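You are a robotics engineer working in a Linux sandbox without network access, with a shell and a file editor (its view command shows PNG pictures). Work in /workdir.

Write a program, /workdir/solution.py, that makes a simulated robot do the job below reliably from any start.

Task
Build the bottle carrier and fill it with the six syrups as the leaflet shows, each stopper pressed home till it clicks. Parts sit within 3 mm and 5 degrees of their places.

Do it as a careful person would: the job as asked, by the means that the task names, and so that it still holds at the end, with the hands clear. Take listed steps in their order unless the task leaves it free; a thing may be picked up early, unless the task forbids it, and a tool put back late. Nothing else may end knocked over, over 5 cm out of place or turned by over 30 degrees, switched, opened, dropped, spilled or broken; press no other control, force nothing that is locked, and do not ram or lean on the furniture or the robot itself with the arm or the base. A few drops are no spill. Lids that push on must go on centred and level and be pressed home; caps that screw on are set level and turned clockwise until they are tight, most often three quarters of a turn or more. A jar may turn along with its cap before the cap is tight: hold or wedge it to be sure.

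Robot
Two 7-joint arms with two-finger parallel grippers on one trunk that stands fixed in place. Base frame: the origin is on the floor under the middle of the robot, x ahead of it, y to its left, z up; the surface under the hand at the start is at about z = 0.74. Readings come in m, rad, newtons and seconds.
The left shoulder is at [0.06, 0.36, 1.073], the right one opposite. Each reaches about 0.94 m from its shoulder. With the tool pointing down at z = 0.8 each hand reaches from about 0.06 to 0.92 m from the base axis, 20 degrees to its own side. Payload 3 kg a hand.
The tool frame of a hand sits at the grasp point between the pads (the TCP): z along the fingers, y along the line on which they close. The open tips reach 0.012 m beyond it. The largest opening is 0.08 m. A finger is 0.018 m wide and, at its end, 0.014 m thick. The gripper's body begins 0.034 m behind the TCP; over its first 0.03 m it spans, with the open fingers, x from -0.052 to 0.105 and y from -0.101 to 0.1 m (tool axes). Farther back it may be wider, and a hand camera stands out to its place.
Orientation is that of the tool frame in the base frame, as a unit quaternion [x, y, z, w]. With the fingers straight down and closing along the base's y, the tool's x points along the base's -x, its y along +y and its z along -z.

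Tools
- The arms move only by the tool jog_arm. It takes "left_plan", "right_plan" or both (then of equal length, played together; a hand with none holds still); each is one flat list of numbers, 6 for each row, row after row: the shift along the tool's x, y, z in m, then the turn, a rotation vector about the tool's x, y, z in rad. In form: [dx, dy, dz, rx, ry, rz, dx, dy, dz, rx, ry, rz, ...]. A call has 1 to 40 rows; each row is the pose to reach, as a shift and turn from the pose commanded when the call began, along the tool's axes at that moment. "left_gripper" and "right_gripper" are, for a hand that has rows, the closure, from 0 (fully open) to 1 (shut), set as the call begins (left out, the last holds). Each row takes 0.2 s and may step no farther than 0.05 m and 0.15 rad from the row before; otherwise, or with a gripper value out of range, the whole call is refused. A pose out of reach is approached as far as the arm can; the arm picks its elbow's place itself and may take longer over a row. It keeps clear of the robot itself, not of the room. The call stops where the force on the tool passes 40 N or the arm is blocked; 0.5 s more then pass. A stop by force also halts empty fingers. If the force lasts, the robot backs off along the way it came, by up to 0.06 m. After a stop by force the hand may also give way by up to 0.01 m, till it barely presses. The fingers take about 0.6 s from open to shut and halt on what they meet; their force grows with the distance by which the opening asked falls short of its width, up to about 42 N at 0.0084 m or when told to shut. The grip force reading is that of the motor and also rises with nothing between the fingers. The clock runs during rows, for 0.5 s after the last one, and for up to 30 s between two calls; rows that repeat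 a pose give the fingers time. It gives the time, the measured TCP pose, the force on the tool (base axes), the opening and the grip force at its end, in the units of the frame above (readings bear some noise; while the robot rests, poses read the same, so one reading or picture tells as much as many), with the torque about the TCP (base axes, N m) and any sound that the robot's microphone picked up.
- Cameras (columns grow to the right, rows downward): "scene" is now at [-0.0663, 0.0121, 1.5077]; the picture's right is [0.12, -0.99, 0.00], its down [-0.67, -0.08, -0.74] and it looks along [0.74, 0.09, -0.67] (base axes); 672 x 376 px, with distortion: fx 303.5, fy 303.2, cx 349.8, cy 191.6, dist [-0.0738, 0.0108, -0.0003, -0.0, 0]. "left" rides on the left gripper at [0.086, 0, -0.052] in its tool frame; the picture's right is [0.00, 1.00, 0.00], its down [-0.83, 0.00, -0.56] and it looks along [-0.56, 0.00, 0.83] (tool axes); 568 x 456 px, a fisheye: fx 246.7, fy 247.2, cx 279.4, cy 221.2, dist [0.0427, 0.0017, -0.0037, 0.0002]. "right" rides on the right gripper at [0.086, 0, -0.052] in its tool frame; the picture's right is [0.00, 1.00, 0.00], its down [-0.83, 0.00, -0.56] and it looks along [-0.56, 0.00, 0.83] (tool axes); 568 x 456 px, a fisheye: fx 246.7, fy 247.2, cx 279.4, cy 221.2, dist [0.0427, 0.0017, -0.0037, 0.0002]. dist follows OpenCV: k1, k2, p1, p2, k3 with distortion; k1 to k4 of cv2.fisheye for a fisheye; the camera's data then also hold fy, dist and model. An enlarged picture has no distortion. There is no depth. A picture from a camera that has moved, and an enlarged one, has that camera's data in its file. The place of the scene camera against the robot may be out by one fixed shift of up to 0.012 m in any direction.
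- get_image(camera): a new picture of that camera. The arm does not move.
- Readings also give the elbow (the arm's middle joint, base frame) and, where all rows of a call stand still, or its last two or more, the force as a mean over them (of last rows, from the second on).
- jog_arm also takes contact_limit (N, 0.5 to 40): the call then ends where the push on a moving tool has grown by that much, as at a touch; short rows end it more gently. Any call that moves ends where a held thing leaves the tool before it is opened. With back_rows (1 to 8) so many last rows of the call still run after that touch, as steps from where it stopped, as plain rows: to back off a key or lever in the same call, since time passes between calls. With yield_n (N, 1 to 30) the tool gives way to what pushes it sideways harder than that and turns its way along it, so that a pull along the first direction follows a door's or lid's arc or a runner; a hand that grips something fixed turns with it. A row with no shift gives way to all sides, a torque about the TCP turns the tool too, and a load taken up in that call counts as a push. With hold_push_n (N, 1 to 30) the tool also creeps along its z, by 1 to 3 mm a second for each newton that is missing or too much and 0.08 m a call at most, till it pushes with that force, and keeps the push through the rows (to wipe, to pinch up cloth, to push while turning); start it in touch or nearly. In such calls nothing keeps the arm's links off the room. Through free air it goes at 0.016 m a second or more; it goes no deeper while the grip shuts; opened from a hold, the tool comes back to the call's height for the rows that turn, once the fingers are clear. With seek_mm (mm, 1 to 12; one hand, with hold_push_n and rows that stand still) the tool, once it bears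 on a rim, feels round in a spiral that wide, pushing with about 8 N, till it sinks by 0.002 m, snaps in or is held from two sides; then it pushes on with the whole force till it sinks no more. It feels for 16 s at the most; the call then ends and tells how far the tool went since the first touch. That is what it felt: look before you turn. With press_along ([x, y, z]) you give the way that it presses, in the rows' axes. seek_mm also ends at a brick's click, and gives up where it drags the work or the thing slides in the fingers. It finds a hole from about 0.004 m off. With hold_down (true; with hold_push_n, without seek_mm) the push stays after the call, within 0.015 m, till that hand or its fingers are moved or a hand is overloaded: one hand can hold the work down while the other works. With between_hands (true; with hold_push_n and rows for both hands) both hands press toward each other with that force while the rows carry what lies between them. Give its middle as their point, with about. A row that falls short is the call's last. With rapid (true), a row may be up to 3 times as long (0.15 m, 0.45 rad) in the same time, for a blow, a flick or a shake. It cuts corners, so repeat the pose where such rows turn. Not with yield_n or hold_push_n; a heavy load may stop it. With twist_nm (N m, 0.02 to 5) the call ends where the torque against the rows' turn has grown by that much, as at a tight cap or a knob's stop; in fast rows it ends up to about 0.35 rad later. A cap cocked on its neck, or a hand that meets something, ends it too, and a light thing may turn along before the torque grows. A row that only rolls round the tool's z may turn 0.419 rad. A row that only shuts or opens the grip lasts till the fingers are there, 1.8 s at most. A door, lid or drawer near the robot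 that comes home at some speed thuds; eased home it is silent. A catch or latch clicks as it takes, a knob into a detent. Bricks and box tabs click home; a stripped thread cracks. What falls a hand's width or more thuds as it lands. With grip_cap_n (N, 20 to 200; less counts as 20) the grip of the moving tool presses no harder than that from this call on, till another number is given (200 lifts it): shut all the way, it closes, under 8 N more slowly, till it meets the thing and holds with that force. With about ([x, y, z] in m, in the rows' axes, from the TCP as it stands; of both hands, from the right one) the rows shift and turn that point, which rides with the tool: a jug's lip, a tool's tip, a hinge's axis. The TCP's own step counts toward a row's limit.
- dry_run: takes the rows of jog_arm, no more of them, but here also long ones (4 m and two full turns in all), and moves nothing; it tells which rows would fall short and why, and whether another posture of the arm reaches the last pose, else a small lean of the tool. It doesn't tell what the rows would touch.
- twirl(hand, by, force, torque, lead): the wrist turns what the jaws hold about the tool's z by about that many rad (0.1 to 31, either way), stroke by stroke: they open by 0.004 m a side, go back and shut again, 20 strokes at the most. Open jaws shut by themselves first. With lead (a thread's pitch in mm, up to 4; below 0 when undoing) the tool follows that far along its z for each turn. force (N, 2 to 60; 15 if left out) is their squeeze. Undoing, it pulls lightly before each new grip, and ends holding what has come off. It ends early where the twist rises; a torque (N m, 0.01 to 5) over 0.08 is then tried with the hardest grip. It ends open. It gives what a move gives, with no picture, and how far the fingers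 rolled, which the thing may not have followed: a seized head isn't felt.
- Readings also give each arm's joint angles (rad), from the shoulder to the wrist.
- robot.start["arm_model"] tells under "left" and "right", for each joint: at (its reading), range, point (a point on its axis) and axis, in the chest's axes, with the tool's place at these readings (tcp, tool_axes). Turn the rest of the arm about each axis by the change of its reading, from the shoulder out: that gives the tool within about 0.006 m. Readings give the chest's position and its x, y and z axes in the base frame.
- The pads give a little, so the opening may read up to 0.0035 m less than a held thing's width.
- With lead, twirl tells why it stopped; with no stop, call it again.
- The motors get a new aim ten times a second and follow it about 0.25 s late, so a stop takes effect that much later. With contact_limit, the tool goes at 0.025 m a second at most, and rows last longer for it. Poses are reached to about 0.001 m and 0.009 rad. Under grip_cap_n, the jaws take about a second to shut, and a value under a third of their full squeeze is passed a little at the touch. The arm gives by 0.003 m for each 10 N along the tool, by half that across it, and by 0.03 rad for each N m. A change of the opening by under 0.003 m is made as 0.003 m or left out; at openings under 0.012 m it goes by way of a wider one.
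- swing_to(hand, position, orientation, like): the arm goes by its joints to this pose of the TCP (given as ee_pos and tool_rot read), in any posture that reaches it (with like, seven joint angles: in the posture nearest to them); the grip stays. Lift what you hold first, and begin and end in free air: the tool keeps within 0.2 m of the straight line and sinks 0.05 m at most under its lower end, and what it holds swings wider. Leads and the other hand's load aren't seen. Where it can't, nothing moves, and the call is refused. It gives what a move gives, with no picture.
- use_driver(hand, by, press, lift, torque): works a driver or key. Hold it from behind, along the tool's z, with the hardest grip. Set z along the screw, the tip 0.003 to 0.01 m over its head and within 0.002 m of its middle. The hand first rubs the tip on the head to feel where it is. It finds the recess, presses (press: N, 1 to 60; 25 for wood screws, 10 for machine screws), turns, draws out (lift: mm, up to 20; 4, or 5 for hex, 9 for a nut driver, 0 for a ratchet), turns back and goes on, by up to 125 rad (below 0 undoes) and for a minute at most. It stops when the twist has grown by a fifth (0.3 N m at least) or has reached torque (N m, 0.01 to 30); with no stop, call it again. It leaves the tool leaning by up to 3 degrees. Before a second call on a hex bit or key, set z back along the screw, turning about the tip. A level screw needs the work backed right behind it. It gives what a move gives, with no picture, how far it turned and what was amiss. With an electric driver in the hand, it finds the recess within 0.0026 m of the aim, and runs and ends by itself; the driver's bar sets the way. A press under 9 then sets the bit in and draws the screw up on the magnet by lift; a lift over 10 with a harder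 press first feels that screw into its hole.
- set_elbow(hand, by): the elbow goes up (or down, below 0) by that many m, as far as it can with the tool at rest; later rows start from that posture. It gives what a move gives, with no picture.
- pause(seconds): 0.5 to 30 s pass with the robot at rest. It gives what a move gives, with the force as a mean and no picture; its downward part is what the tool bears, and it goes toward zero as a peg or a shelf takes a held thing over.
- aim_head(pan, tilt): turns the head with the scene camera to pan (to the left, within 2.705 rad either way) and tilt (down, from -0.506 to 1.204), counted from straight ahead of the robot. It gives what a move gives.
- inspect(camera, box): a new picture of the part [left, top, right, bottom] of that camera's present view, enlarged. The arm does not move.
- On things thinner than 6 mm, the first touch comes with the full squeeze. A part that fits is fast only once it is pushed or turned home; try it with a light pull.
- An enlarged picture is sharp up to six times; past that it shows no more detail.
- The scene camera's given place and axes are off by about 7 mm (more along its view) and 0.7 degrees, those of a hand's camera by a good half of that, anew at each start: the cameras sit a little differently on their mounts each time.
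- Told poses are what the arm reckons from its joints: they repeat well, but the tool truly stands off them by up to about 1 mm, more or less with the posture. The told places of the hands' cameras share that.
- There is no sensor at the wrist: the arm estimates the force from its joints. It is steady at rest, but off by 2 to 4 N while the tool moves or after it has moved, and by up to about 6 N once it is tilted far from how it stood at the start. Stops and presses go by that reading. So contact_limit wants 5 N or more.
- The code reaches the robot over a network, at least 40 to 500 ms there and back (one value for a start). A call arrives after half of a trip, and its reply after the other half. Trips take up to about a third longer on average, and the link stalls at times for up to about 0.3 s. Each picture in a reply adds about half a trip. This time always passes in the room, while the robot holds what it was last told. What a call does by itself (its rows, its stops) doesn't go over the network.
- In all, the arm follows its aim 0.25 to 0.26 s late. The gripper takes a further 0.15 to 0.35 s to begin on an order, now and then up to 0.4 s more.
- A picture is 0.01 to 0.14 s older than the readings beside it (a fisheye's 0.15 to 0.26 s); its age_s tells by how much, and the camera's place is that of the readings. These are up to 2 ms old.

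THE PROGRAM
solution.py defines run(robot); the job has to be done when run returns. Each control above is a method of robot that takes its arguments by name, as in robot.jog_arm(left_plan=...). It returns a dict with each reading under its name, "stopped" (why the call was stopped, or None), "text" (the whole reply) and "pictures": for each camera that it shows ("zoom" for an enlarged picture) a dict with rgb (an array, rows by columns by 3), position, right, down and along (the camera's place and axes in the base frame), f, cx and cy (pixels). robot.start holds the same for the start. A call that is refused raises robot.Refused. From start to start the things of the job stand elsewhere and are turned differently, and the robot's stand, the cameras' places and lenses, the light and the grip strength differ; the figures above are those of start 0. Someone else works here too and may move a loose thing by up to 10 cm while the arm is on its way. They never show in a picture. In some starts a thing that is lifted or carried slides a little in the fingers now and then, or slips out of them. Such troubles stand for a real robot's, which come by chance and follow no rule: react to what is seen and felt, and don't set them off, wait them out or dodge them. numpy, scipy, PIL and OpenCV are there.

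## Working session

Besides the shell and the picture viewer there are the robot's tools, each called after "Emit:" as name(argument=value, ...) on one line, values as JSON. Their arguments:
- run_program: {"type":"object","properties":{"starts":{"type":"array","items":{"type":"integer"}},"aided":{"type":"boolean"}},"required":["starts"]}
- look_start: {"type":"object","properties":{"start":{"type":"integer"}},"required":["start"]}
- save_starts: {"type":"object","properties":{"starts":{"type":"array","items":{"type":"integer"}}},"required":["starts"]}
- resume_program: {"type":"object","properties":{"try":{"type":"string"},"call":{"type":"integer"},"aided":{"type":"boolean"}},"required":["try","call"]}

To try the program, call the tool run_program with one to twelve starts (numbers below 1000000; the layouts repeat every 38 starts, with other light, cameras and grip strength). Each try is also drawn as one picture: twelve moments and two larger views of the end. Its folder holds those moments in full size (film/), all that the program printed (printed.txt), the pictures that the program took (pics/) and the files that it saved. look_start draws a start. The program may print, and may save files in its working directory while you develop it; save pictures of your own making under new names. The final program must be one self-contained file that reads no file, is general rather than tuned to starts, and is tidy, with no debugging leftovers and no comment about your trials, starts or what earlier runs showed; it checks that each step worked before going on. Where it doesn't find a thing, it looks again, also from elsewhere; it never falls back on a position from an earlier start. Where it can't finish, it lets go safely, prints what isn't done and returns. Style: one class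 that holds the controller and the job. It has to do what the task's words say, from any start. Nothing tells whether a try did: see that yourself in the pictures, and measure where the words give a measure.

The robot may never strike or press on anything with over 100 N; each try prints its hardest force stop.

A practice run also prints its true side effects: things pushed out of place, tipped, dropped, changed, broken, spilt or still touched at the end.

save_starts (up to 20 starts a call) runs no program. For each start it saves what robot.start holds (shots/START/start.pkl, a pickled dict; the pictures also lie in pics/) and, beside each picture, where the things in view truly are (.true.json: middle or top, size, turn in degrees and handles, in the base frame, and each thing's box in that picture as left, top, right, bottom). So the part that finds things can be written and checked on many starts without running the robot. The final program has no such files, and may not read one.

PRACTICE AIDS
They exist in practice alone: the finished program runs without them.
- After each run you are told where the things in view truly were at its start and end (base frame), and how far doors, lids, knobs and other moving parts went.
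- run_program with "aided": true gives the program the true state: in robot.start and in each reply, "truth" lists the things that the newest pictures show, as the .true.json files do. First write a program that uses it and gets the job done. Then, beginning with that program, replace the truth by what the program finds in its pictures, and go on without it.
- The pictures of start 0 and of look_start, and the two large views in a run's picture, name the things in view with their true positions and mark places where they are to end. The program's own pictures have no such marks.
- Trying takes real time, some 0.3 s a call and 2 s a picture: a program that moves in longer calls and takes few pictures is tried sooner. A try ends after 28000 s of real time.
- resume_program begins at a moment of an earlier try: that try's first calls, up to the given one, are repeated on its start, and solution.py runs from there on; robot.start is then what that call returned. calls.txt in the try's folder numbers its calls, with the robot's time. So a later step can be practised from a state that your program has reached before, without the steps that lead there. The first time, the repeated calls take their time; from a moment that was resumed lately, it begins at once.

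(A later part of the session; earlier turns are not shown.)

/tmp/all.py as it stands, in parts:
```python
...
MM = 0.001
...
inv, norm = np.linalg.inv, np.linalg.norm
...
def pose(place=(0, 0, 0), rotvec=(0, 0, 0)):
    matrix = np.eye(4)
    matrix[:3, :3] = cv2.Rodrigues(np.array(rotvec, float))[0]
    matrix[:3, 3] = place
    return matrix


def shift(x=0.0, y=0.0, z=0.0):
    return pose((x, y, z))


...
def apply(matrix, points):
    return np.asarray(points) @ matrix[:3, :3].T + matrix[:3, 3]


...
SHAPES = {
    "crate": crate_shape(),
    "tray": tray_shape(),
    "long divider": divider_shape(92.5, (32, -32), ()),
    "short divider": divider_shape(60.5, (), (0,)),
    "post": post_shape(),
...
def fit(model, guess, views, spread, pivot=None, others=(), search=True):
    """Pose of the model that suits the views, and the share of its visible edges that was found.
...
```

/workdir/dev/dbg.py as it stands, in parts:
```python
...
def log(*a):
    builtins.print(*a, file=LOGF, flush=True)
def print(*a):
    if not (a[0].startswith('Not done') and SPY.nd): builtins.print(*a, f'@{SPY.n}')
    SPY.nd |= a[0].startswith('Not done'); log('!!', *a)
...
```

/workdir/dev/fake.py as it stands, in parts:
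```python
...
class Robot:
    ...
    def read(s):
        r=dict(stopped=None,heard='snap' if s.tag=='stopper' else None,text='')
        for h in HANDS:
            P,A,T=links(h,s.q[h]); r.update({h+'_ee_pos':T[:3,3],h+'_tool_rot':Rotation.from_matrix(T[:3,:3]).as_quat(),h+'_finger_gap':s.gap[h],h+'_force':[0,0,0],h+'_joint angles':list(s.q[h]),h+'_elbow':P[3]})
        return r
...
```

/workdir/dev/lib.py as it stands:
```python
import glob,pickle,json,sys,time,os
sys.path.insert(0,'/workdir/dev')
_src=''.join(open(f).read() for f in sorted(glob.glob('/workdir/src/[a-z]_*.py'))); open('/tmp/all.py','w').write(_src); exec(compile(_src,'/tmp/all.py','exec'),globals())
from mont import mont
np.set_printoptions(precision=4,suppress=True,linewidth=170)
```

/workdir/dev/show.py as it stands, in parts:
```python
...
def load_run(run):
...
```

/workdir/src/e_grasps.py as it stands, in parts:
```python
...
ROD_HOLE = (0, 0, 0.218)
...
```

Emit:
resume_program(try="022_start49", call=586, aided=true)

```text
start 49: the program ran to its end; ended at 1313 s after 210 calls; force stops 0; side effects: none; picture: runs/031_start49/film.png
truly, at the start (base frame, m): carrier crate middle [0.769, 0.086, 0.77], turned -19.0 degrees; handle post middle [0.778, -0.219, 0.762], turned -1.0 degrees; locking peg middle [0.613, -0.191, 0.761], turned -91.0 degrees; short divider middle [0.668, -0.064, 0.78], turned -1.0 degrees; handle post middle [0.749, -0.403, 0.746], turned 172.0 degrees; locking peg middle [0.612, -0.276, 0.761], turned -91.0 degrees; short divider middle [0.824, -0.067, 0.78], turned -1.0 degrees; long divider middle [0.775, -0.106, 0.78], turned -1.0 degrees; handle rod middle [0.774, -0.147, 0.764], turned -1.0 degrees; raspberry syrup bottle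 middle [0.611, 0.519, 0.826], turned -88.0 degrees; raspberry syrup bottle middle [0.791, 0.526, 0.826], turned -88.0 degrees; quince syrup bottle middle [0.701, 0.523, 0.826], turned -88.0 degrees; quince syrup bottle middle [0.704, 0.428, 0.826], turned -88.0 degrees; mint syrup bottle middle [0.794, 0.431, 0.826], turned -88.0 degrees; mint syrup bottle middle [0.615, 0.424, 0.826], turned -88.0 degrees; cork stopper middle [0.612, 0.349, 0.758], turned -88.0 degrees
truly, at the end (base frame, m): carrier crate middle [0.645, 0.124, 0.77], turned -90.0 degrees; handle post middle [0.644, 0.228, 0.868], turned 90.0 degrees; locking peg middle [0.644, 0.246, 0.778], turned 90.0 degrees; short divider middle [0.644, 0.156, 0.784], turned 0.0 degrees; handle post middle [0.645, 0.02, 0.868], turned -90.0 degrees; locking peg middle [0.646, 0.002, 0.778], turned -90.0 degrees; short divider middle [0.645, 0.092, 0.784], turned 0.0 degrees; handle rod middle [0.645, 0.126, 0.965], turned 90.0 degrees; raspberry syrup bottle middle [0.678, 0.189, 0.83], turned -156.0 degrees; raspberry syrup bottle middle [0.613, 0.188, 0.83], turned -155.0 degrees; quince syrup bottle middle [0.677, 0.124, 0.83], turned -110.0 degrees; quince syrup bottle middle [0.614, 0.123, 0.83], turned -132.0 degrees; mint syrup bottle middle [0.614, 0.06, 0.83], turned -134.0 degrees; mint syrup bottle middle [0.678, 0.06, 0.83], turned -111.0 degrees; cork stopper middle [0.677, 0.124, 0.913], turned -111.0 degrees; cork stopper middle [0.678, 0.06, 0.913], turned -89.0 degrees
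aim (0, 0) tip [-0.3 -7.4 -0.4] False h21.6 F[-0.6 -0.3 -0.6] crate [644.5 123.5] @624
aim (-2.4, 1) tip [-2.7 -7.4  1.6] True h12.3 F[ 0.2 -0.3  0.5] crate [645.  123.2] @634
aim (2.4, -1) tip [ 2.6 -7.4 -1. ] False h25.1 F[-1.1 -3.5 -0.5] crate [645.3 124.9] @647
aim (-2.4, 1) tip [-2.7 -6.7  1.1] True h12.4 F[-2.  -1.8  0. ] crate [644.9 124.4] @657
aim (-4.3, 1.8) tip [-4.5 -7.3  2.2] True h12.0 F[-0.8 -3.2 -0.4] crate [645.2 124.5] @667
aim (-2.4, 1) tip [-2.9 -6.9  2. ] False h21.6 F[-0.7 -0.3 -1.7] crate [645.1 125.4] @680
aim (0, 0) tip [ 0.4 -7.7  0.1] False h25.0 F[-1.4 -4.8 -0.8] crate [645.4 124.9] @693
aim (4.3, -1.8) tip [ 3.4 -6.2 -1.9] False h24.9 F[-1.4 -4.9  0. ] crate [645.3 125. ] @706
aim (1, 1.5) tip [ 0.2 -7.   1.8] False h24.9 F[-1.4 -5.4  0.2] crate [645.1 125.5] @723
aim (-1, -1.5) tip [-1.6 -6.7 -1.4] False h24.9 F[-0.9 -5.6 -0.2] crate [645.3 125.2] @736
aim (-2.4, 1) tip [-3.3 -6.7  0.7] True h11.6 F[ 0.  -2.3 -1.4] crate [645.5 125.5] @746
aim (0, 0) tip [-0.1 -7.5  0.5] False h24.9 F[-2.3 -3.6  0.5] crate [644.9 125.2] @759
```

```bash
cd /workdir && grep TRUE runs/031_start49/log.txt; cat > dev/refit2.py <<'E'
from show import *
import re
for run in sys.argv[1:]:
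    d,view=load_run(run); F=d['fits']; L=open(f'/workdir/runs/{run}/log.txt').read(); print(run)
    L=L[L.rfind('rod',0,L.rfind('== insert')+30)-30:] if '028' not in run else L[L.find('== insert @762'):]
    pecks=[(int(m[1]),'TOUCH' in m[0]) for m in re.finditer(r"#(\d+) t\S+ r n1[6-9] .*'cl': [78]\}.*",L)]
    for call,touch in pecks:
        i=max(i for i,f in enumerate(F) if f['kind']=='rod' and f['pivot'] is not None and d['views'][f['views'][0]]['call']<call)
        rod=F[i]; old=[f for f in F[i:i+6] if f['kind']=='post'][2]; cr=[f for f in F[:i] if f['kind']=='crate'][-1]; C=cr['guess']
        V=[view(k) for k in rod['views']]; side,share=cr['where'],cr['share']
        V[-1].camera=C@inv(side)@d['views'][rod['views'][-1]]['camera']
        g=C@shift(.1038,0,.008); new,sh=fit(SHAPES['post'],g,V,[.3*MM]*3+[.015]*3,g@shift(z=.03),[old['others']])
        r=[x for x in d['reads'] if x['n']==call-1][0]; T=pose(r['right_ee_pos'],Rotation.from_quat(r['right_tool_rot']).as_rotvec())
        tip=(T@inv(rod['pivot'])@rod['where'])[:3,3]
        print(' ',call,'T' if touch else '.',*[((tip-apply(w,ROD_HOLE))*1000).round(1) for w in (old['where'],new)],f"{old['share']:.2f} {sh:.2f}",(apply(inv(C)@new,ROD_HOLE)*1000).round(1))
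E
cd dev; python3 refit2.py 031_start49 021_start7 022_start5 022_start46 022_start47 022_start52 022_start6 021_start1 021_start2 021_start4
```

```text
TRUE po1.0 pe1.0 sh1.0 po0.2 pe1.0 sh0.0 ro2.2[ 2.  0. -1.] bo1.3 bo0.2 bo0.0 bo1.4 bo1.0 bo1.0
031_start49
021_start7Traceback (most recent call last):
  File "/workdir/dev/refit2.py", line 9, in <module>
    rod=F[i]; old=[f for f in F[i:i+6] if f['kind']=='post'][2]; cr=[f for f in F[:i] if f['kind']=='crate'][-1]; C=cr['guess']
                  ~~~~~~~~~~~~~~~~~~~~~~~~~~~~~~~~~~~~~~~~~~^^^
IndexError: list index out of range
```

```bash
cd /workdir && ls && ls dev src && wc -l src/*.py && cat build.sh
```

```text
__pycache__
build.sh
dev
pics
runs
shots
solution.py
src
start0
dev:
_probe.py
_res.py
arm.py
base.py
cal1.pkl
cal1.py
cal2.pkl
cal2.py
cal5.py
cal6.py
col2.py
crop.py
dbg.py
det.py
det2.py
det3.py
e1.py
e2.py
fake.py
fit0.py
fits.py
grid.py
hsv.py
lg.sh
lib.py
meas.py
mont.py
moved.py
ov1.py
parts0.pkl
parts1.pkl
parts10.pkl
parts11.pkl
parts12.pkl
parts13.pkl
parts14.pkl
parts15.pkl
parts19.pkl
parts2.pkl
parts3.pkl
parts4.pkl
parts5.pkl
parts6.pkl
parts7.pkl
parts8.pkl
parts9.pkl
plan.py
reach.py
refit.py
refit2.py
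res.py
rescue.py
rescue2.py
rescue3.py
s1.py
show.py
slip.py
sm.py
sub.py
syr.py
t.py
t1.py
t2.py
t3.py
why.py
wr.py

src:
a_geometry.py
b_shapes.py
c_vision.py
d_search.py
e_grasps.py
f_robot.py
g_handling.py
h_job.py
  219 src/a_geometry.py
  189 src/b_shapes.py
  149 src/c_vision.py
  197 src/d_search.py
  130 src/e_grasps.py
  268 src/f_robot.py
  404 src/g_handling.py
   78 src/h_job.py
 1634 total
#!/bin/bash
# ./build.sh [dev files...]  -> solution.py
cd /workdir && cat src/[a-z]_*.py "$@" > solution.py && python3 -m py_compile solution.py && wc -l solution.py
```

```bash
cd /workdir && cat src/g_handling.py
```

```text
    # -------------------------------------------------------------------------- grasping

    def plan_pick(self, hand, part, grasps, goal=None):
        """The best of the grasps for taking the part and, if given, for setting it at the goal.

        A post that lies on its edge may be taken askew, since the fingers roll it into line.
        """
        starts, around, best = variants(part.kind, part.pose), self.obstacles(), Record(cost=np.inf)
        for skew in (0, 0.1, -0.1, 0.2, -0.2) if part.kind == "post" else (0,):
            for held in sorted(grasps, key=lambda held: held.cost):
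                base = held.cost + 6 * abs(skew) + sum(held is other for other in self.failed_grasps)
                cost, start = best_stance(hand, [start @ turn(Z, skew) for start in starts], held, around, best.cost - base)
                more, end = (0, None) if goal is None or start is None else self.plan_goal(hand, part, held, goal)
                if base + cost + more < best.cost:
                    best = Record(cost=base + cost + more, hand=hand, part=part, held=held, start=start, skew=skew, end=end)
        return best

    def plan_goal(self, hand, part, held, goal):
        """The best stance at the goal in that grasp, with room for the hand also on its way in."""
        around = self.obstacles(part)
        ends = [end for end in variants(part.kind, goal) if end[:3, 2] @ goal[:3, 2] > 0]
        if part.kind == "rod":
            return best_stance(hand, [end @ shift(z=ROD_LEFT) for end in ends], held, around)
        on_the_way = placed(around, pose(-0.04 * goal[:3, 2]))
        return best_stance(hand, ends, held, union(around, on_the_way, placed(SHAPES[part.kind].solids, goal)))

    def close_on(self, hand, part, held):
        """Moves the open fingers round the part, shuts them, and checks that they hold it."""
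        before, target = self.aims[hand], part.pose @ held.pose
        if self.move(hand, target, step=0.004, contact_limit=8):
            self.move(hand, self.aims[hand] @ shift(z=-0.5 * MM), rests=0)
        arrived = norm(self.tool(hand)[:3, 3] - target[:3, 3]) < 3.5 * MM
        if arrived:
            self.grip(hand, 0)
        if not arrived or not -3.5 * MM < self.gap(hand) - held.width < 2 * MM:
            self.grip(hand, held.width + SLACK)
            self.move(hand, before)
            self.doubts.append(part)
            raise Mishap(f"the {part.kind} was not where the fingers went for it")
        self.loads[hand], part.held, part.grasp, part.width = part, held, held.pose, self.gap(hand)

    def pick(self, plan):
        hand, part, held = plan.hand, plan.part, plan.held
        part.pose = plan.start @ turn(Z, -plan.skew)
        self.park(OTHER[hand])
        self.travel(hand, shift(z=0.05) @ plan.start @ held.pose, gap=held.width + 2 * SLACK)
        if not self.sight(part, [self.look_at(hand, part)]):
            self.forget(part)
            raise Mishap(f"the {part.kind} is not where it was")
        part.origin, part.pose = part.pose, part.pose @ turn(Z, plan.skew)
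        self.move(hand, shift(z=0.03) @ part.pose @ held.pose, gap=held.width + SLACK, rests=0)
        self.close_on(hand, part, held)
        self.move(hand, shift(z=0.02) @ self.aims[hand], step=0.005, rests=0)
        self.check_load(hand)

    def forget(self, part):
        """Strikes a part off the list, so that it is sought anew, and doubts what looks like it there."""
        self.parts = [other for other in self.parts if other is not part]
        self.doubts.append(part)

    def holds(self, hand):
        return self.loads[hand] is not None and abs(self.gap(hand) - self.loads[hand].width) < 2.5 * MM

    def check_load(self, hand):
        if not self.holds(hand):
            raise Mishap(f"the {self.loads[hand].kind} slipped out of the fingers")

    def release(self, hand, back=0.035):
        part, self.loads[hand] = self.loads[hand], None
        self.grip(hand, part.width + SLACK)
        self.move(hand, self.aims[hand] @ shift(z=-back), step=0.012)

    def free_places(self, hand, kind, rest):
        """Poses in which a part of that kind could rest so on free spots, not among the racks of the right tray."""
        trays = [tray for tray in self.all_of("tray") if tray.pose[1, 3] < self.crate.pose[1, 3]]
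        racks = [placed(solids, shift(z=0.008)) for solids in solids_of(trays)]
        obstacles, points = union(self.obstacles(), *racks), SHAPES[kind].points
        rest = shift(z=TABLE - apply(rest, points)[:, 2].min()) @ rest
        for y, x, angle in product(np.arange(0, 0.55, 0.04), (0.17, 0.11, 0.04, -0.02), np.arange(8) * PI / 4):
            for lift in (0, 0.004):
                where = shift(*self.crate.pose[:2, 3] + (x, y * SIDE[hand]), lift) @ turn(Z, angle) @ rest
                if clearance(obstacles, apply(shift(z=0.003) @ where, points), 0.003) > 0.002:
                    yield where
                    break

    def put_down(self, hand, places):
        """Sets the load down in the first of the places that the hand can reach, and lets go."""
        part, obstacles = self.loads[hand], self.obstacles()
        held = Record(pose=part.grasp, width=part.width)
        for where, lift in ((where, lift) for where in places for lift in (0.006, 0.018)):
            ends = [shift(z=lift) @ end for end in variants(part.kind, where) if end[:3, 2] @ where[:3, 2] > 0]
            cost, end = best_stance(hand, ends, held, obstacles)
            if cost < 3:
                self.park(OTHER[hand])
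                self.travel(hand, shift(z=0.025) @ end @ part.grasp)
                self.move(hand, shift(z=-lift - MM) @ end @ part.grasp, step=0.002, contact_limit=6)
                self.release(hand)
                return
        raise Mishap(f"there is no room to put the {part.kind} down")

    def hand_over(self, giver, given, taken):
        """Passes the load to the other hand, over the table and as low as there is room."""
        taker, part, obstacles = OTHER[giver], self.loads[giver], self.obstacles()
        for height in np.arange(0.96, 1.2, 0.02):
            where = facing_pose(giver, given, taken, (self.crate.pose[0, 3] - 0.01, self.crate.pose[1, 3] - 0.22, height))
            tools = where @ given.pose, where @ turn(Z, PI) @ taken.pose
            points = [apply(tool @ shift(z=z), HAND_POINTS) for tool in tools for z in (0, -0.06)]
            if clearance(obstacles, np.vstack([*points, apply(where, SHAPES[part.kind].points)])) > 0.03:
                break
        self.travel(giver, where @ part.grasp, 0.03)
        self.check_load(giver)
        self.sight_load(giver, [self.look_at(giver, part)])
        self.travel(taker, shift(y=0.06 * SIDE[taker]) @ part.pose @ turn(Z, PI) @ taken.pose, 0.03, gap=taken.width + 2 * SLACK)
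        where, share = fit(SHAPES[part.kind], part.pose, [self.look_at(taker, part)],
                           [2 * MM] * 3 + [0.02] * 3, self.tool(giver), self.others(part))
        part.pose = (where if share > 0.4 else part.pose) @ turn(Z, PI)
        self.move(taker, shift(y=0.025 * SIDE[taker]) @ part.pose @ taken.pose, rests=0)
        self.close_on(taker, part, taken)
        self.loads[giver] = None
        self.grip(giver, given.width + 2 * SLACK)
        self.move(giver, self.aims[giver] @ shift(z=-0.06), step=0.015, rests=0)
        self.check_load(taker)

    def drag_clear(self, post):
        """Drags a post sideways under the finger tips, to where the fingers will fit round it."""
        hand = min(HANDS, key=lambda hand: norm(middle_of(post) - shoulder_of(hand)))
        around, start = self.obstacles(post), min(variants("post", post.pose), key=lambda where: where[2, 0])
        on_top = min((start @ grasp(-18, 120, 0, 0, facing=facing).pose for facing in (1, -1)),
                     key=lambda tool: arm_cost(hand, tool))
        for way in np.outer((0.025, -0.025, 0.05, -0.05), np.cross(start[:3, 2], Z)):
            post.pose = pose(way) @ start
            if (clearance(around, apply(shift(z=0.003) @ post.pose, SHAPES["post"].points)) > 0
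                    and self.plan_pick(hand, post, FITTINGS["post"].passes).cost < np.inf):
                self.park(OTHER[hand])
                self.travel(hand, shift(z=0.02) @ on_top, gap=0.02)
                self.move(hand, on_top, step=0.004, contact_limit=6)
                self.move(hand, pose(way) @ self.aims[hand], step=0.003, hold_push_n=5)
                self.move(hand, shift(z=0.05) @ self.tool(hand))
                return
        post.pose = start

    def lay_anew(self, slot, part):
        """Takes up a part that has fallen awkwardly and lays it on its side where it can be fetched."""
        plan = min((self.plan_pick(hand, part, RESCUES[part.kind]) for hand in HANDS), key=lambda plan: plan.cost)
        if plan.cost < np.inf:
            self.pick(plan)
            places = chain(*(self.free_places(plan.hand, part.kind, turn(Y, angle)) for angle in (PI / 2, 2.0, PI)))
            self.put_down(plan.hand, (where for where in places if where[2, 2] < -0.3 and where[0, 3] < 0.72
                                      or self.plan_fetch(slot, [Record(kind=part.kind, pose=where)]).cost < 4))
            self.survey()

    def loose_parts(self, slot):
        return [part for part in self.unfitted() if (part.kind, part.colour) == (slot.kind, slot.colour)]

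    def plan_fetch(self, slot, parts):
        """The best way to pick up one of the parts for the slot, with the number of times it has to change hands."""
        fitting, plans = FITTINGS[slot.kind], [Record(cost=np.inf)]
        for part in parts:
            plans.append(self.plan_pick(slot.hand, part, fitting.grasps, self.goal(slot)))
            for passes, first in ((1, OTHER[slot.hand]), (2, slot.hand))[:1 + (slot.kind == "post")]:
                plans.append(self.plan_pick(first, part, fitting.passes))
                plans[-1].cost, plans[-1].passes = plans[-1].cost + 3 * passes, passes
        return min(plans, key=lambda plan: plan.cost)

    def fetch(self, slot):
        """Brings a part for the slot into the slot's hand, held so that it can be fitted."""
        fitting, hand, goal = FITTINGS[slot.kind], slot.hand, self.goal(slot)
        plan = self.plan_fetch(slot, self.loose_parts(slot))
        for part in self.loose_parts(slot):
            if plan.cost == np.inf and part.kind == "post":
                self.drag_clear(part)
            elif plan.cost == np.inf and part.kind in RESCUES:
                self.lay_anew(slot, part)
            else:
                break
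            plan = self.plan_fetch(slot, self.loose_parts(slot))
        if plan.cost == np.inf:
            self.doubts += self.loose_parts(slot)
            raise Mishap(f"no {slot.kind} can be reached")
        self.pick(plan)
        held = plan.held
        if plan.end is None:
            last = min(fitting.grasps, key=lambda last: last.cost + self.plan_goal(hand, plan.part, last, goal)[0])
            if plan.passes == 2:
                between = next(other for other in fitting.passes if abs(other.pose[2, 3] - held.pose[2, 3]) > 0.03)
                self.hand_over(hand, held, between)
                held = between
            self.hand_over(OTHER[hand], held, last)
            self.park(OTHER[hand])
            held = last
        return held

    # --------------------------------------------------------------------------- fitting

    def goal(self, slot):
        if slot.on:
            return axes(apply(slot.on.part.pose, slot.place[:3, 3]), Z, X)
        if slot.kind == "rod":
            near, far = (apply(post.pose, ROD_HOLE) for post in self.bases(slot))
            way, middle = unit(far - near), (far + near) / 2
            return axes(middle + (0.125 + 0.7 * (self.crate.pose[:3, 3] - middle)[:2] @ way[:2]) * way, -way, -Z)
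        return self.crate.pose @ slot.place

    def bases(self, slot):
        """The parts that take the one of this slot."""
        if slot.kind == "rod":
            return [other.part for other in self.slots if other.kind == "post"]
        return [slot.on.part if slot.on else self.crate]

    def fulcrum(self, slot):
        """Where the rod passes the near post when that stands in the middle of its play."""
        hole = apply(inv(self.crate.pose) @ self.bases(slot)[0].pose, ROD_HOLE)
        return apply(self.crate.pose, hole * (1, 0, 1))

    def matching(self, slot, where):
        """The goal of the slot, turned about its axis to lie nearest to where."""
        goal = self.goal(slot)
        if SHAPES[slot.kind].profile is not None:
            return axes(goal[:3, 3], goal[:3, 2], where[:3, 0])
        return max(variants(slot.kind, goal), key=lambda variant: variant[:3, 0] @ where[:3, 0])

    def height_in(self, slot, part):
        """How far the part still has to go in."""
        return (inv(self.goal(slot)) @ part.pose)[2, 3]

    def observe(self, slot, part, detail, play):
        """Measures the part and its bases anew, with a close look at the points in detail.

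        Returns whether the part was seen, and whether the bases were.
        """
        hand, bases = slot.hand, self.bases(slot)
        whole = np.vstack([corners_of(other) for other in (part, *bases)])
        views = [self.look(hand, detail, 20), self.look(hand, whole)]
        if self.watcher:
            self.sight(self.crate, views)
            views.append(self.side_view(whole))
        seen = self.sight_load(hand, views, play) if self.loads[hand] else self.sight(part, views, play)
        return seen, all([self.sight(base, views) for base in bases])

    def line_up(self, slot, mouth, offset):
        """Brings the load just before an opening on its way in, by sight of both."""
        hand, part, end = slot.hand, self.loads[slot.hand], SHAPES[slot.kind].corners * (1, 1, 0)
        for play in (5 * MM, 2 * MM, 2 * MM, 2 * MM):
            self.check_load(hand)
            opening = apply(self.matching(slot, part.pose) @ shift(z=mouth), 1.3 * end)
            seen, based = self.observe(slot, part, np.vstack([apply(part.pose, end), opening]), play)
            if not (seen and based or self.watcher):
                self.watch(OTHER[hand])
                seen, based = self.observe(slot, part, opening, play)
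            if not seen:
                raise Mishap(f"the {slot.kind} can't be seen in the fingers")
            if not based:
                raise Mishap(f"the place of the {slot.kind} is not where it was")
            wanted = pose(offset) @ self.matching(slot, part.pose) @ shift(z=mouth + 4 * MM)
            if slot.kind == "rod" and mouth < FITTINGS["rod"].mouths[0]:
                wanted = axes(wanted[:3, 3], self.fulcrum(slot) - wanted[:3, 3], wanted[:3, 0])
            lead = part.pose[:3, 3] - self.tool(hand)[:3, 3] + self.aims[hand][:3, 3]
            if norm(wanted[:3, 3] - lead) < 2 * MM and norm(rotvec_of(inv(part.pose) @ wanted)) < 0.012:
                self.move(hand, pose(wanted[:3, 3] - lead) @ self.aims[hand], rests=0)
                return
            if self.move(hand, wanted @ part.grasp, step=0.004, contact_limit=7):
                self.move(hand, pose(wanted[:3, 2] * 4 * MM) @ self.aims[hand])

    def slide(self, slot, start, end, limit):
        """Moves the hand along the way in, slowly where the part may snag; tells whether it met something."""
        heights, snags = [start], np.r_[FITTINGS[slot.kind].mouths, 0, end]
        while heights[-1] > end:
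            heights.append(max(end, heights[-1] - (1 if np.abs(snags - heights[-1]).min() < 7 * MM else 4) * MM))
        back = self.goal(slot)[:3, 2]
        path = [pose(back * (height - start)) @ self.aims[slot.hand] for height in heights]
        return self.jog(slot.hand, path[1:] + path[-1:], contact_limit=limit)

    def advance(self, slot, end):
        """Takes the load in till it is that far from home, feeling for the way where it snags."""
        hand, part, push = slot.hand, self.loads[slot.hand], FITTINGS[slot.kind].push
        for _ in range(4):
            stopped = self.slide(slot, self.height_in(slot, part), end or -2 * MM, 8 if slot.kind == "rod" else 7)
            self.check_load(hand)
            if stopped and self.height_in(slot, part) > end + 2.5 * MM:
                self.observe(slot, part, corners_of(part), 2 * MM)
            height = self.height_in(slot, part)
            if not stopped or height < end + 2.5 * MM:
                return True
            if FITTINGS[slot.kind].aims.any():
                break
            along = -self.goal(slot)[:3, 2] @ self.aims[hand][:3, :3]
            self.jog(hand, [self.aims[hand]] * 2, hold_push_n=min(push, 12), seek_mm=3, press_along=along.tolist())
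            if self.height_in(slot, part) > height - 1.5 * MM:
                break
        return False

    def relieve(self, slot, unloaded):
        """Takes the push off the part, given the force that was read before it."""
        back = self.goal(slot)[:3, 2]
        push = (self.force(slot.hand) - unloaded) @ back
        if push > 5:
            self.move(slot.hand, pose(back * push * 0.3 * MM) @ self.aims[slot.hand], rests=0)

    def withdraw(self, slot, mouth):
        """Draws the load straight back till it is clear of an opening."""
        way = mouth + 0.012 - self.height_in(slot, self.loads[slot.hand])
        if way > 0:
            self.move(slot.hand, pose(self.goal(slot)[:3, 2] * way) @ self.aims[slot.hand], step=0.004)

    def enter(self, slot, mouth, end):
        """Takes the load through an opening, on to that far from home."""
        for aim in FITTINGS[slot.kind].aims:
            self.line_up(slot, mouth, self.crate.pose[:3, :3] @ aim * SIDE[slot.hand])
            if self.advance(slot, end):
                return
            self.withdraw(slot, mouth)
        raise Mishap(f"the {slot.kind} does not go in")

    def approach(self, slot, part, held, height):
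        """Takes the hand to where it would hold the part that far before its place."""
        end = self.plan_goal(slot.hand, part, held, self.goal(slot))[1]
        if end is None:
            raise Mishap(f"the place of the {slot.kind} is out of reach")
        if slot.kind.endswith(("divider", "rod")):
            self.watch(OTHER[slot.hand])
        tool = part.grasp if self.loads[slot.hand] else held.pose @ shift(z=-0.04)
        self.travel(slot.hand, self.matching(slot, end) @ shift(z=height) @ tool, 0.015, step=0.03)

    def insert(self, slot, held):
        hand, part, fitting = slot.hand, self.loads[slot.hand], FITTINGS[slot.kind]
        self.approach(slot, part, held, fitting.mouths[0] + 0.02)
        self.check_load(hand)
        unloaded, clicks = self.force(hand), self.clicks
        try:
            for mouth, end in fitting.stages:
                self.enter(slot, mouth, end)
            if slot.kind == "stopper" and self.clicks == clicks:
                self.slide(slot, 0, -0.012, fitting.push - 4)
            self.relieve(slot, unloaded)
        except Mishap:
            if self.holds(hand):
                self.withdraw(slot, fitting.mouths[0])
                raise
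            if slot.kind != "rod":
                part.pose = self.matching(slot, part.pose)
        self.release(hand)
        slot.locked |= self.clicks > clicks
        self.settle(slot, part, held)

    def press(self, slot, part, held, beyond):
        """Pushes on the part's end with the shut fingers till it is that far past home, or won't go on."""
        hand, clicks = slot.hand, self.clicks
        height, tool = self.height_in(slot, part), held.pose.copy()
        tool[2, 3] = SHAPES[slot.kind].corners[:, 2].max() + (tip_depth(90 - np.degrees(held.slope)) + 5) * MM
        tool = self.matching(slot, part.pose) @ shift(z=height) @ tool
        self.move(hand, tool @ shift(z=-0.03), gap=0, rests=4)
        if not self.move(hand, tool, step=0.004, contact_limit=8):
            self.slide(slot, height + 5 * MM, -beyond, FITTINGS[slot.kind].push + 4)
        self.move(hand, tool, tool @ shift(z=-0.035), step=0.012, gap=None)
        slot.locked |= self.clicks > clicks

    def stands_in(self, slot, part):
        """Whether the part is in line with the slot and has entered it, though it may not be home."""
        error = inv(self.goal(slot)) @ part.pose
        return (norm(apply(error, SHAPES[slot.kind].middle)[:2]) < 4 * MM and error[2, 2] > np.cos(0.09)
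                and -0.012 < error[2, 3] < FITTINGS[slot.kind].mouths[-1])

    def sight_rod(self, slot, rod):
        """Measures how far the rod is through the posts, in one view that shows all three."""
        self.watch(OTHER[slot.hand])
        views = [self.side_view(np.vstack([corners_of(part) for part in (rod, *self.bases(slot))]))]
        for post in self.bases(slot):
            self.sight(post, views)
        guess = self.matching(slot, rod.pose) @ shift(z=self.height_in(slot, rod))
        spread = (0.3 * MM, 0.3 * MM, 8 * MM, 0.002, 0.002, 1e-4)
        rod.pose, share = fit(SHAPES["rod"], guess, views, spread, guess @ shift(z=0.125), self.others(rod))
        return share > 0.55

    def settle(self, slot, part, held):
        """Checks by sight that a part which was let go is in its place, and pushes it home if it stands out."""
        beyond = 0.0
        for _ in range(6):
            seen = self.sight_rod(slot, part) if slot.kind == "rod" else self.observe(slot, part, corners_of(part), 3 * MM)[0]
            log('error', seen, fmt(inv(self.matching(slot, part.pose)) @ part.pose))
            if not (seen and self.stands_in(slot, part)):
                if self.watcher:
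                    break
                self.watch(OTHER[slot.hand])
            elif slot.locked and self.height_in(slot, part) < {"peg": 1.4, "rod": 0.8}.get(slot.kind, 3) * MM:
                slot.part = part
                return
            else:
                beyond += min(self.height_in(slot, part), 2 * MM)
                self.press(slot, part, held, beyond if slot.locked else 0.015)
        if slot.kind == "stopper" and slot.locked:
            slot.part = part
            return
        raise Mishap(f"the {slot.kind} is not in its place")

    def fill(self, slot):
        """Fits a part into the slot, or finishes one that is in it already."""
        for part in self.loose_parts(slot):
            if self.stands_in(slot, part):
                goal = self.goal(slot)
                held = min(FITTINGS[slot.kind].grasps, key=lambda held: held.cost + self.plan_goal(slot.hand, part, held, goal)[0])
                self.park(OTHER[slot.hand])
                self.approach(slot, part, held, self.height_in(slot, part))
                return self.settle(slot, part, held)
        self.insert(slot, self.fetch(slot))
```

```bash
cd /workdir && cat src/h_job.py
```

```text
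    # --------------------------------------------------------------------------- the job

    def place_crate(self):
        """Sets the crate across the front of the gap between the trays, where both arms reach it."""
        trays, crate = [middle_of(tray) for tray in self.all_of("tray")], self.crate
        if len(trays) < 2:
            raise Mishap("a tray is not to be seen")
        inside = [slot.part for slot in self.slots if slot.part]
        around, outline = self.obstacles(crate, *inside), SHAPES["crate"].points + Z * 0.006
        middle = np.mean(trays, axis=0)
        nearest, handiest = max(0.64, middle[0] - 0.12), np.clip(0.08 - middle[1], -0.025, 0.025)
        goals = [pose((nearest + x, middle[1] + y, TABLE), Z * PI / 2)
                 for x in (0, 0.025, 0.05, 0.075) for y in (handiest, 0, -handiest)]
        goal = max(goals, key=lambda goal: clearance(around, apply(goal, outline), 0.005))
        if not inside and (norm((crate.pose - goal)[:2, 3]) > 0.015 or abs(crate.pose[0, 0]) > 0.08):
            self.carry_crate(goal)
        if not inside and crate.pose[1, 0] < 0:
            crate.pose = crate.pose @ turn(Z, PI)

    def carry_crate(self, goal):
        crate = self.crate
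        plan = min((self.plan_pick(hand, crate, FITTINGS["crate"].grasps, goal) for hand in HANDS), key=lambda plan: plan.cost)
        if plan.cost == np.inf:
            raise Mishap("the crate can't be reached")
        self.pick(plan)
        hand, start = plan.hand, crate.pose
        first, last = (tool_coords(hand, where @ crate.grasp)[5] for where in (start, plan.end))
        way = [pose((1 - k) * start[:3, 3] + k * (plan.end[:3, 3] + Z * 0.02), Z * (heading_of(start) + k * (last - first)))
               for k in np.linspace(0.1, 1, 10)]
        if self.move(hand, *[where @ crate.grasp for where in way], step=0.01):
            raise Mishap("the crate did not get to its place")
        self.move(hand, plan.end @ crate.grasp, step=0.002, contact_limit=8)
        self.release(hand, 0.06)
        if not self.sight(crate, [self.look_at(hand, crate)]):
            raise Mishap("the crate is not where it was set down")

    def empty_hands(self):
        """Puts down what is still held, forgets what was lost, and lifts the hands."""
        for hand in HANDS:
            part = self.loads[hand]
            if self.holds(hand):
                self.failed_grasps.append(part.held)
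                self.put_down(hand, [part.origin, *self.free_places(hand, part.kind, KINDS[part.kind].rests[0][0])])
            elif part:
                part.pose, self.loads[hand] = part.origin, None
        for hand in HANDS:
            if self.aims[hand][2, 3] < 1.08:
                self.move(hand, raised(self.aims[hand], 1.08), rests=0)

    def build(self):
        """Does the job. After a mishap it takes stock and goes on, unless one step fails again and again."""
        for hand in HANDS:
            self.calibrate(hand)
        failures = []
        while self.open_slots() and failures.count(len(self.open_slots())) < 5:
            try:
                self.empty_hands()
                self.survey()
                self.place_crate()
                for slot in self.open_slots():
                    self.fill(slot)
            except (Mishap, self.robot.Refused) as mishap:
                print(f"Trouble: {mishap}.")
                failures.append(len(self.open_slots()))
        with suppress(Mishap, self.robot.Refused):
            self.empty_hands()
            for hand in HANDS:
                self.park(hand)
        for slot in self.open_slots():
            print(f"Not done: a {slot.kind} is not fitted.")

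    def open_slots(self):
        return [slot for slot in self.slots if not slot.part]


def run(robot):
    Builder(robot).build()
```

```bash
cd /workdir && cat src/f_robot.py
```

```text
# --------------------------------------------------------------------------------- the robot

def leaflet():
    """The places of all parts in the order of the leaflet, in the frame of the crate (x to the left)."""
    def slot(kind, hand, place, turned=(0, 0, 0), colour=None, on=None):
        return Record(kind=kind, hand=hand, place=pose(np.multiply(place, MM), turned),
                      colour=colour or KINDS[kind].colours[0], on=on, part=None, locked=kind != "stopper")

    dividers = [slot("long divider", "right", (0, 0, 8))]
    dividers += [slot("short divider", "right", (x, 0, 8), Z * PI / 2) for x in (32, -32)]
    bottles = [slot("bottle", "left", (x, y, 8), colour=syrup)
               for x, syrup in zip((-64.2, 0, 64.2), SYRUPS) for y in (-32, 32)]
    stoppers = [slot("stopper", "left", (0, 0, 150), on=bottle) for bottle in bottles[::2] + bottles[1::2]]
    posts = [slot("post", hand, (103.8 * SIDE[hand], 0, 8)) for hand in ("right", "left")]
    pegs = [slot("peg", hand, (98 * SIDE[hand], 0, 38), Y * SIDE[hand] * PI / 2) for hand in HANDS]
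    return dividers + bottles + stoppers + posts + pegs + [slot("rod", "right", (125, 0, 226), -Y * PI / 2)]


class Mishap(Exception):
    """A step did not go as planned and may be tried again."""


class Builder:
    """Drives the robot through the job and keeps track of where every part is."""

    def __init__(self, robot):
        self.robot = robot
        self.readings = dict(robot.start)
        self.aims = {hand: self.tool(hand) for hand in HANDS}
        self.lenses = robot.start["pictures"]
        self.mounts = {hand: CAMERA_MOUNT for hand in HANDS}
        self.gains = {hand: np.ones(3) for hand in HANDS}
        self.loads = {hand: None for hand in HANDS}
        self.parts, self.seats, self.crate, self.slots = [], [], None, leaflet()
        self.calibrated, self.doubts, self.failed_grasps = set(), [], []
        self.clicks, self.watcher = 0, None

    # ---------------------------------------------------------------------------- moving

    def tool(self, hand):
        turned = Rotation.from_quat(self.readings[hand + "_tool_rot"])
        return pose(self.readings[hand + "_ee_pos"], turned.as_rotvec())

    def gap(self, hand):
        return self.readings[hand + "_finger_gap"]

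    def force(self, hand):
        return np.array(self.readings[hand + "_force"])

    def rows(self, hand, path):
        steps = [inv(self.aims[hand]) @ tool for tool in path]
        return [float(value) for step in steps for value in (*step[:3, 3], *rotvec_of(step))]

    def jog(self, hand, path, gap=None, **options):
        """Plays a list of tool poses and returns why that was stopped, or None."""
        if gap is not None:
            options[hand + "_gripper"] = float(np.clip(1 - gap / OPENING, 0, 1))
        while path:
            turns = [norm(rotvec_of(inv(self.aims[hand]) @ tool)) for tool in path[:40]]
            count = next((i for i, angle in enumerate(turns) if angle > 2.6), len(turns))
            self.readings = self.robot.jog_arm(**{hand + "_plan": self.rows(hand, path[:count])}, **options)
            stopped, aim, tool = self.readings["stopped"], path[count - 1], self.tool(hand)
            self.clicks += any(sound in str(self.readings.get("heard")) for sound in ("snap", "click"))
            error = inv(aim) @ tool
            astray = stopped or "seek_mm" in options or norm(error[:3, 3]) > 4 * MM or norm(rotvec_of(error)) > 0.03
            self.aims[hand] = tool if astray else aim @ pose(0.3 * error[:3, 3], 0.15 * rotvec_of(error))
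            if self.loads[hand]:
                self.loads[hand].pose = tool @ inv(self.loads[hand].grasp)
            if stopped:
                return stopped
            path = path[count:]
            if astray and path:
                path = path_between(hand, tool, path[0], 0.04) + path[1:]
        return None

    def move(self, hand, *goals, step=0.04, rests=1, **options):
        """Goes through the goals in straight lines and rests at the last."""
        path = []
        for start, end in zip((self.aims[hand], *goals), goals):
            path += path_between(hand, start, end, step)
        return self.jog(hand, path + path[-1:] * rests, **options)

    def go(self, hand, *goals, **options):
        """A move through free air, which nothing should stop."""
        if stopped := self.move(hand, *goals, **options):
            raise Mishap(f"the {hand} hand was stopped: {stopped}")

    def grip(self, hand, gap):
        self.jog(hand, [self.aims[hand]] * 5, gap=gap)

    def hand_solids(self, hand):
        return placed(union(finger_solids(self.gap(hand)), HAND_BODY), self.tool(hand))

    def obstacles(self, *ignored):
        """The solids of the table, of the cradles and of all parts that are not in a hand."""
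        skipped = [id(part) for part in (*ignored, *self.loads.values())]
        return union(TABLE_TOP, *self.seats, *solids_of(part for part in self.parts if id(part) not in skipped))

    def travel(self, hand, goal, margin=0.02, gap=None, **options):
        """Goes to goal as low as it can while hand and load keep clear of everything."""
        start, load = self.aims[hand], self.loads[hand]
        obstacles = union(self.obstacles(), placed(TABLE_TOP, shift(z=0.02)))
        if norm((goal - start)[:2, 3]) > 0.03:
            obstacles = union(obstacles, *(surroundings(part) for part in self.unfitted()))
        points = [HAND_POINTS[::2], finger_points(max(self.gap(hand), gap or 0))[::3]]
        points = np.vstack(points + ([apply(inv(load.grasp), SHAPES[load.kind].points)] if load else []))
        for height in np.arange(min(start[2, 3], goal[2, 3]), 1.25, 0.015):
            above = raised(start, height), raised(goal, height)
            sweep = [above[0]] + path_between(hand, *above, 0.025, 0.15)
            if all(clearance(obstacles, np.vstack([apply(tool, points), forearm_points(hand, tool)[::3]])) > margin for tool in sweep):
                break
        legs = np.array_split(sweep, 1 + int(norm(goal[:3, 2] - start[:3, 2]) / 0.7))
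        for i, leg in enumerate(legs):
            self.go(hand, *[above[0]] * (i == 0 and bool(height > start[2, 3])), leg[-1], gap=gap, rests=0, **options)
            self.mind_elbow(hand, leg[-1])
        self.go(hand, goal, **options)
        if norm(self.tool(hand)[:3, 3] - goal[:3, 3]) > 1.5 * MM:
            self.go(hand, goal)
        if norm(self.tool(hand)[:3, 3] - goal[:3, 3]) > 5 * MM:
            raise Mishap(f"the {hand} hand does not reach its goal")

    def mind_elbow(self, hand, tool):
        """Keeps the elbow swung outward, so that the forearm is where the plans expect it."""
        def off(swivel):
            return arm_posture(hand, self.aims[hand], swivel)[0] - self.readings[hand + "_elbow"]

        with suppress(self.robot.Refused):
            if norm(off(SWIVEL)) > norm(off(-0.5 * SWIVEL)):
                above = raised(tool, 1.09)
                self.go(hand, above, rests=0)
                self.readings = self.robot.swing_to(
                    hand=hand, position=above[:3, 3].tolist(), orientation=self.readings[hand + "_tool_rot"],
                    like=ELBOW_OUT + self.readings[hand + "_joint angles"][6:])
                self.aims[hand] = self.tool(hand)
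            if norm(off(SWIVEL)) > 0.03:
                self.readings = self.robot.set_elbow(hand=hand, by=float(off(SWIVEL)[2]))
                self.aims[hand] = self.tool(hand)

    def park(self, hand):
        resting = tool_pose((0.52, 0.48 * SIDE[hand], 1.1, 0, 0, 0))
        self.watcher = None
        if norm(self.tool(hand)[:3, 3] - resting[:3, 3]) > 0.02:
            self.travel(hand, resting, 0.04)

    def watch(self, hand):
        """Aims the camera of an empty hand at the crate from the side."""
        if self.watcher != hand:
            way = np.array([0.17, -0.32 * SIDE[hand], -0.25])
            camera = axes(self.crate.pose[:3, 3] + Z * 0.1 - way, way, np.cross(Z, way))
            self.travel(hand, camera @ inv(CAMERA_MOUNT), 0.04, gap=OPENING)
            self.watcher = hand

    # --------------------------------------------------------------------------- looking

    def look(self, hand, points, margin=10):
        """A view of the given points through the camera of that hand."""
        camera = self.tool(hand) @ self.mounts[hand]
        box = fisheye_box(self.lenses[hand], camera, points, margin)
        picture = self.robot.inspect(camera=hand, box=box)["pictures"]["zoom"]
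        return make_view(picture, camera, union(*map(self.hand_solids, HANDS)), self.gains[hand])

    def calibrate(self, hand):
        """Finds how the camera sits on the hand from where it sees the fingers."""
        if hand in self.calibrated:
            return
        tool, gap = self.tool(hand), self.gap(hand)
        finger = box_corners((-0.013, gap / 2 - 0.005, -0.028), (0.013, gap / 2 + 0.025, 0.016))
        views = [self.look(hand, apply(tool, finger * (1, side, 1)), 8) for side in (1, -1)]
        for view in views:
            view.hands = TABLE_TOP
        for offset in [(0, 0, 0), *box_corners([-5 * MM] * 3, [5 * MM] * 3)]:
            for play in (5 * MM, 2 * MM):
                seen, share = fit(finger_shape(gap), pose(offset) @ tool, views, [play] * 3 + [0.007] * 3, views[0].camera)
                offset = seen[:3, 3] - tool[:3, 3]
            if share > 0.8:
                self.mounts[hand] = inv(seen) @ views[0].camera
                self.calibrated.add(hand)
                return

    def overviews(self, hand, again):
        """Views of this hand's half of the table from high above; again, from other places."""
        views, places = [], {"right": (0.04, -0.18, -0.4), "left": (0.15, 0.35, 0.55)}[hand]
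        for y in np.array(places) + again * 0.07 * SIDE[hand]:
            self.travel(hand, tool_pose((0.67 - 0.07 * again, y, 1.1, 0, -0.28, PI)), 0.04, gap=OPENING)
            self.calibrate(hand)
            views.append(self.look(hand, box_corners((0.54, y - 0.26, TABLE), (0.98, y + 0.26, TABLE)), 0))
        gains = white_balance(views)
        self.gains[hand] = self.gains[hand] * gains
        for view in views:
            view.image, view.least = view.image * gains.astype(np.float32), view.least * gains.mean()
        return views

    def survey(self):
        """Finds all parts anew that are not fitted; if some are missing, it looks from elsewhere too."""
        views = []
        for again in (0, 1):
            for hand in HANDS:
                self.park(OTHER[hand])
                views += self.overviews(hand, again)
            former = [part for part in self.unfitted()
                      if part is not self.crate or not self.sight(part, views_of(views, part.pose))]
            self.parts = [part for part in self.parts if all(part is not other for other in former)]
            self.parts += find_parts(views, self.parts, former, self.doubts, again)
            if len(self.parts) == sum(about.count for about in KINDS.values()):
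                break
        self.seats = self.seats or [placed(FITTINGS[part.kind].seat, variants(part.kind, part.pose)[0])
                                    for part in self.unfitted()
                                    if FITTINGS[part.kind].seat and middle_of(part)[2] > TABLE + 0.016]
        crate = next(iter(self.all_of("crate")), None)
        if crate is None:
            raise Mishap("the crate is not to be seen")
        if self.crate is not None and self.crate is not crate:
            self.shift_crate(min(variants("crate", crate.pose), key=lambda where: norm(where - self.crate.pose)))
            crate.pose = self.crate.pose
        self.crate = crate

    def unfitted(self):
        fixed = [id(slot.part) for slot in self.slots] + [id(load) for load in self.loads.values()]
        return [part for part in self.parts if part.kind != "tray" and id(part) not in fixed]

    def all_of(self, kind):
        return [part for part in self.parts if part.kind == kind]

    def shift_crate(self, where):
        motion = where @ inv(self.crate.pose)
        for part in [self.crate] + [slot.part for slot in self.slots if slot.part]:
            part.pose = motion @ part.pose

    def others(self, part):
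        """The solids that may hide something of the part."""
        trays = [placed(solids, shift(z=0.006)) for solids in solids_of(self.all_of("tray")) if part is self.crate]
        return trays + solids_of(other for other in self.parts if other.kind != "tray" and other is not part)

    def side_view(self, points):
        """The watching hand's view of the points, brought into line with what is known of the crate."""
        crate = self.crate
        view = self.look(self.watcher, np.vstack([points, corners_of(crate)]))
        where, share = fit(SHAPES["crate"], crate.pose, [view], [1.5 * MM] * 3 + [0.003] * 3, view.camera, self.others(crate))
        if share > 0.5:
            view.camera = crate.pose @ inv(where) @ view.camera
        return view

    def look_at(self, hand, part):
        return self.look(hand, corners_of(part), 14)

    def sight(self, part, views, play=3 * MM):
        """Measures a part anew that is not in a hand, and tells whether it is still there."""
        guess = pose((*part.pose[:2, 3], TABLE), Z * heading_of(part.pose)) if part is self.crate else part.pose
        near, far = (measure(part.kind, guess, views, self.others(part), reach) for reach in (0.35 * play, play))
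        seen = far if far.share > near.share + 0.03 else near
        least = 0.55 if part.colour != "dark wood" else 0.35 if seen.score > 0.2 else 0.7
        if seen.share < least:
            return False
        if part is self.crate:
            self.shift_crate(seen.pose)
        part.pose = seen.pose
        return True

    def sight_load(self, hand, views, play=2 * MM):
        """Measures how the part lies in the fingers: it may slide and swing between them, or sit askew."""
        part, tool = self.loads[hand], self.tool(hand)
        spreads = (play, 0.3 * MM, play, 0.006, 15 * play, 0.006), (6 * MM, MM, 6 * MM, 0.07, 0.12, 0.07)
        square, askew = (fit(SHAPES[part.kind], tool @ inv(part.grasp), views, spread, tool, self.others(part))
                         for spread in spreads)
        where, share = askew if askew[1] > square[1] + 0.12 else square
        if share > 0.4:
            part.pose, part.grasp = where, inv(where) @ tool
        return share > 0.4
```

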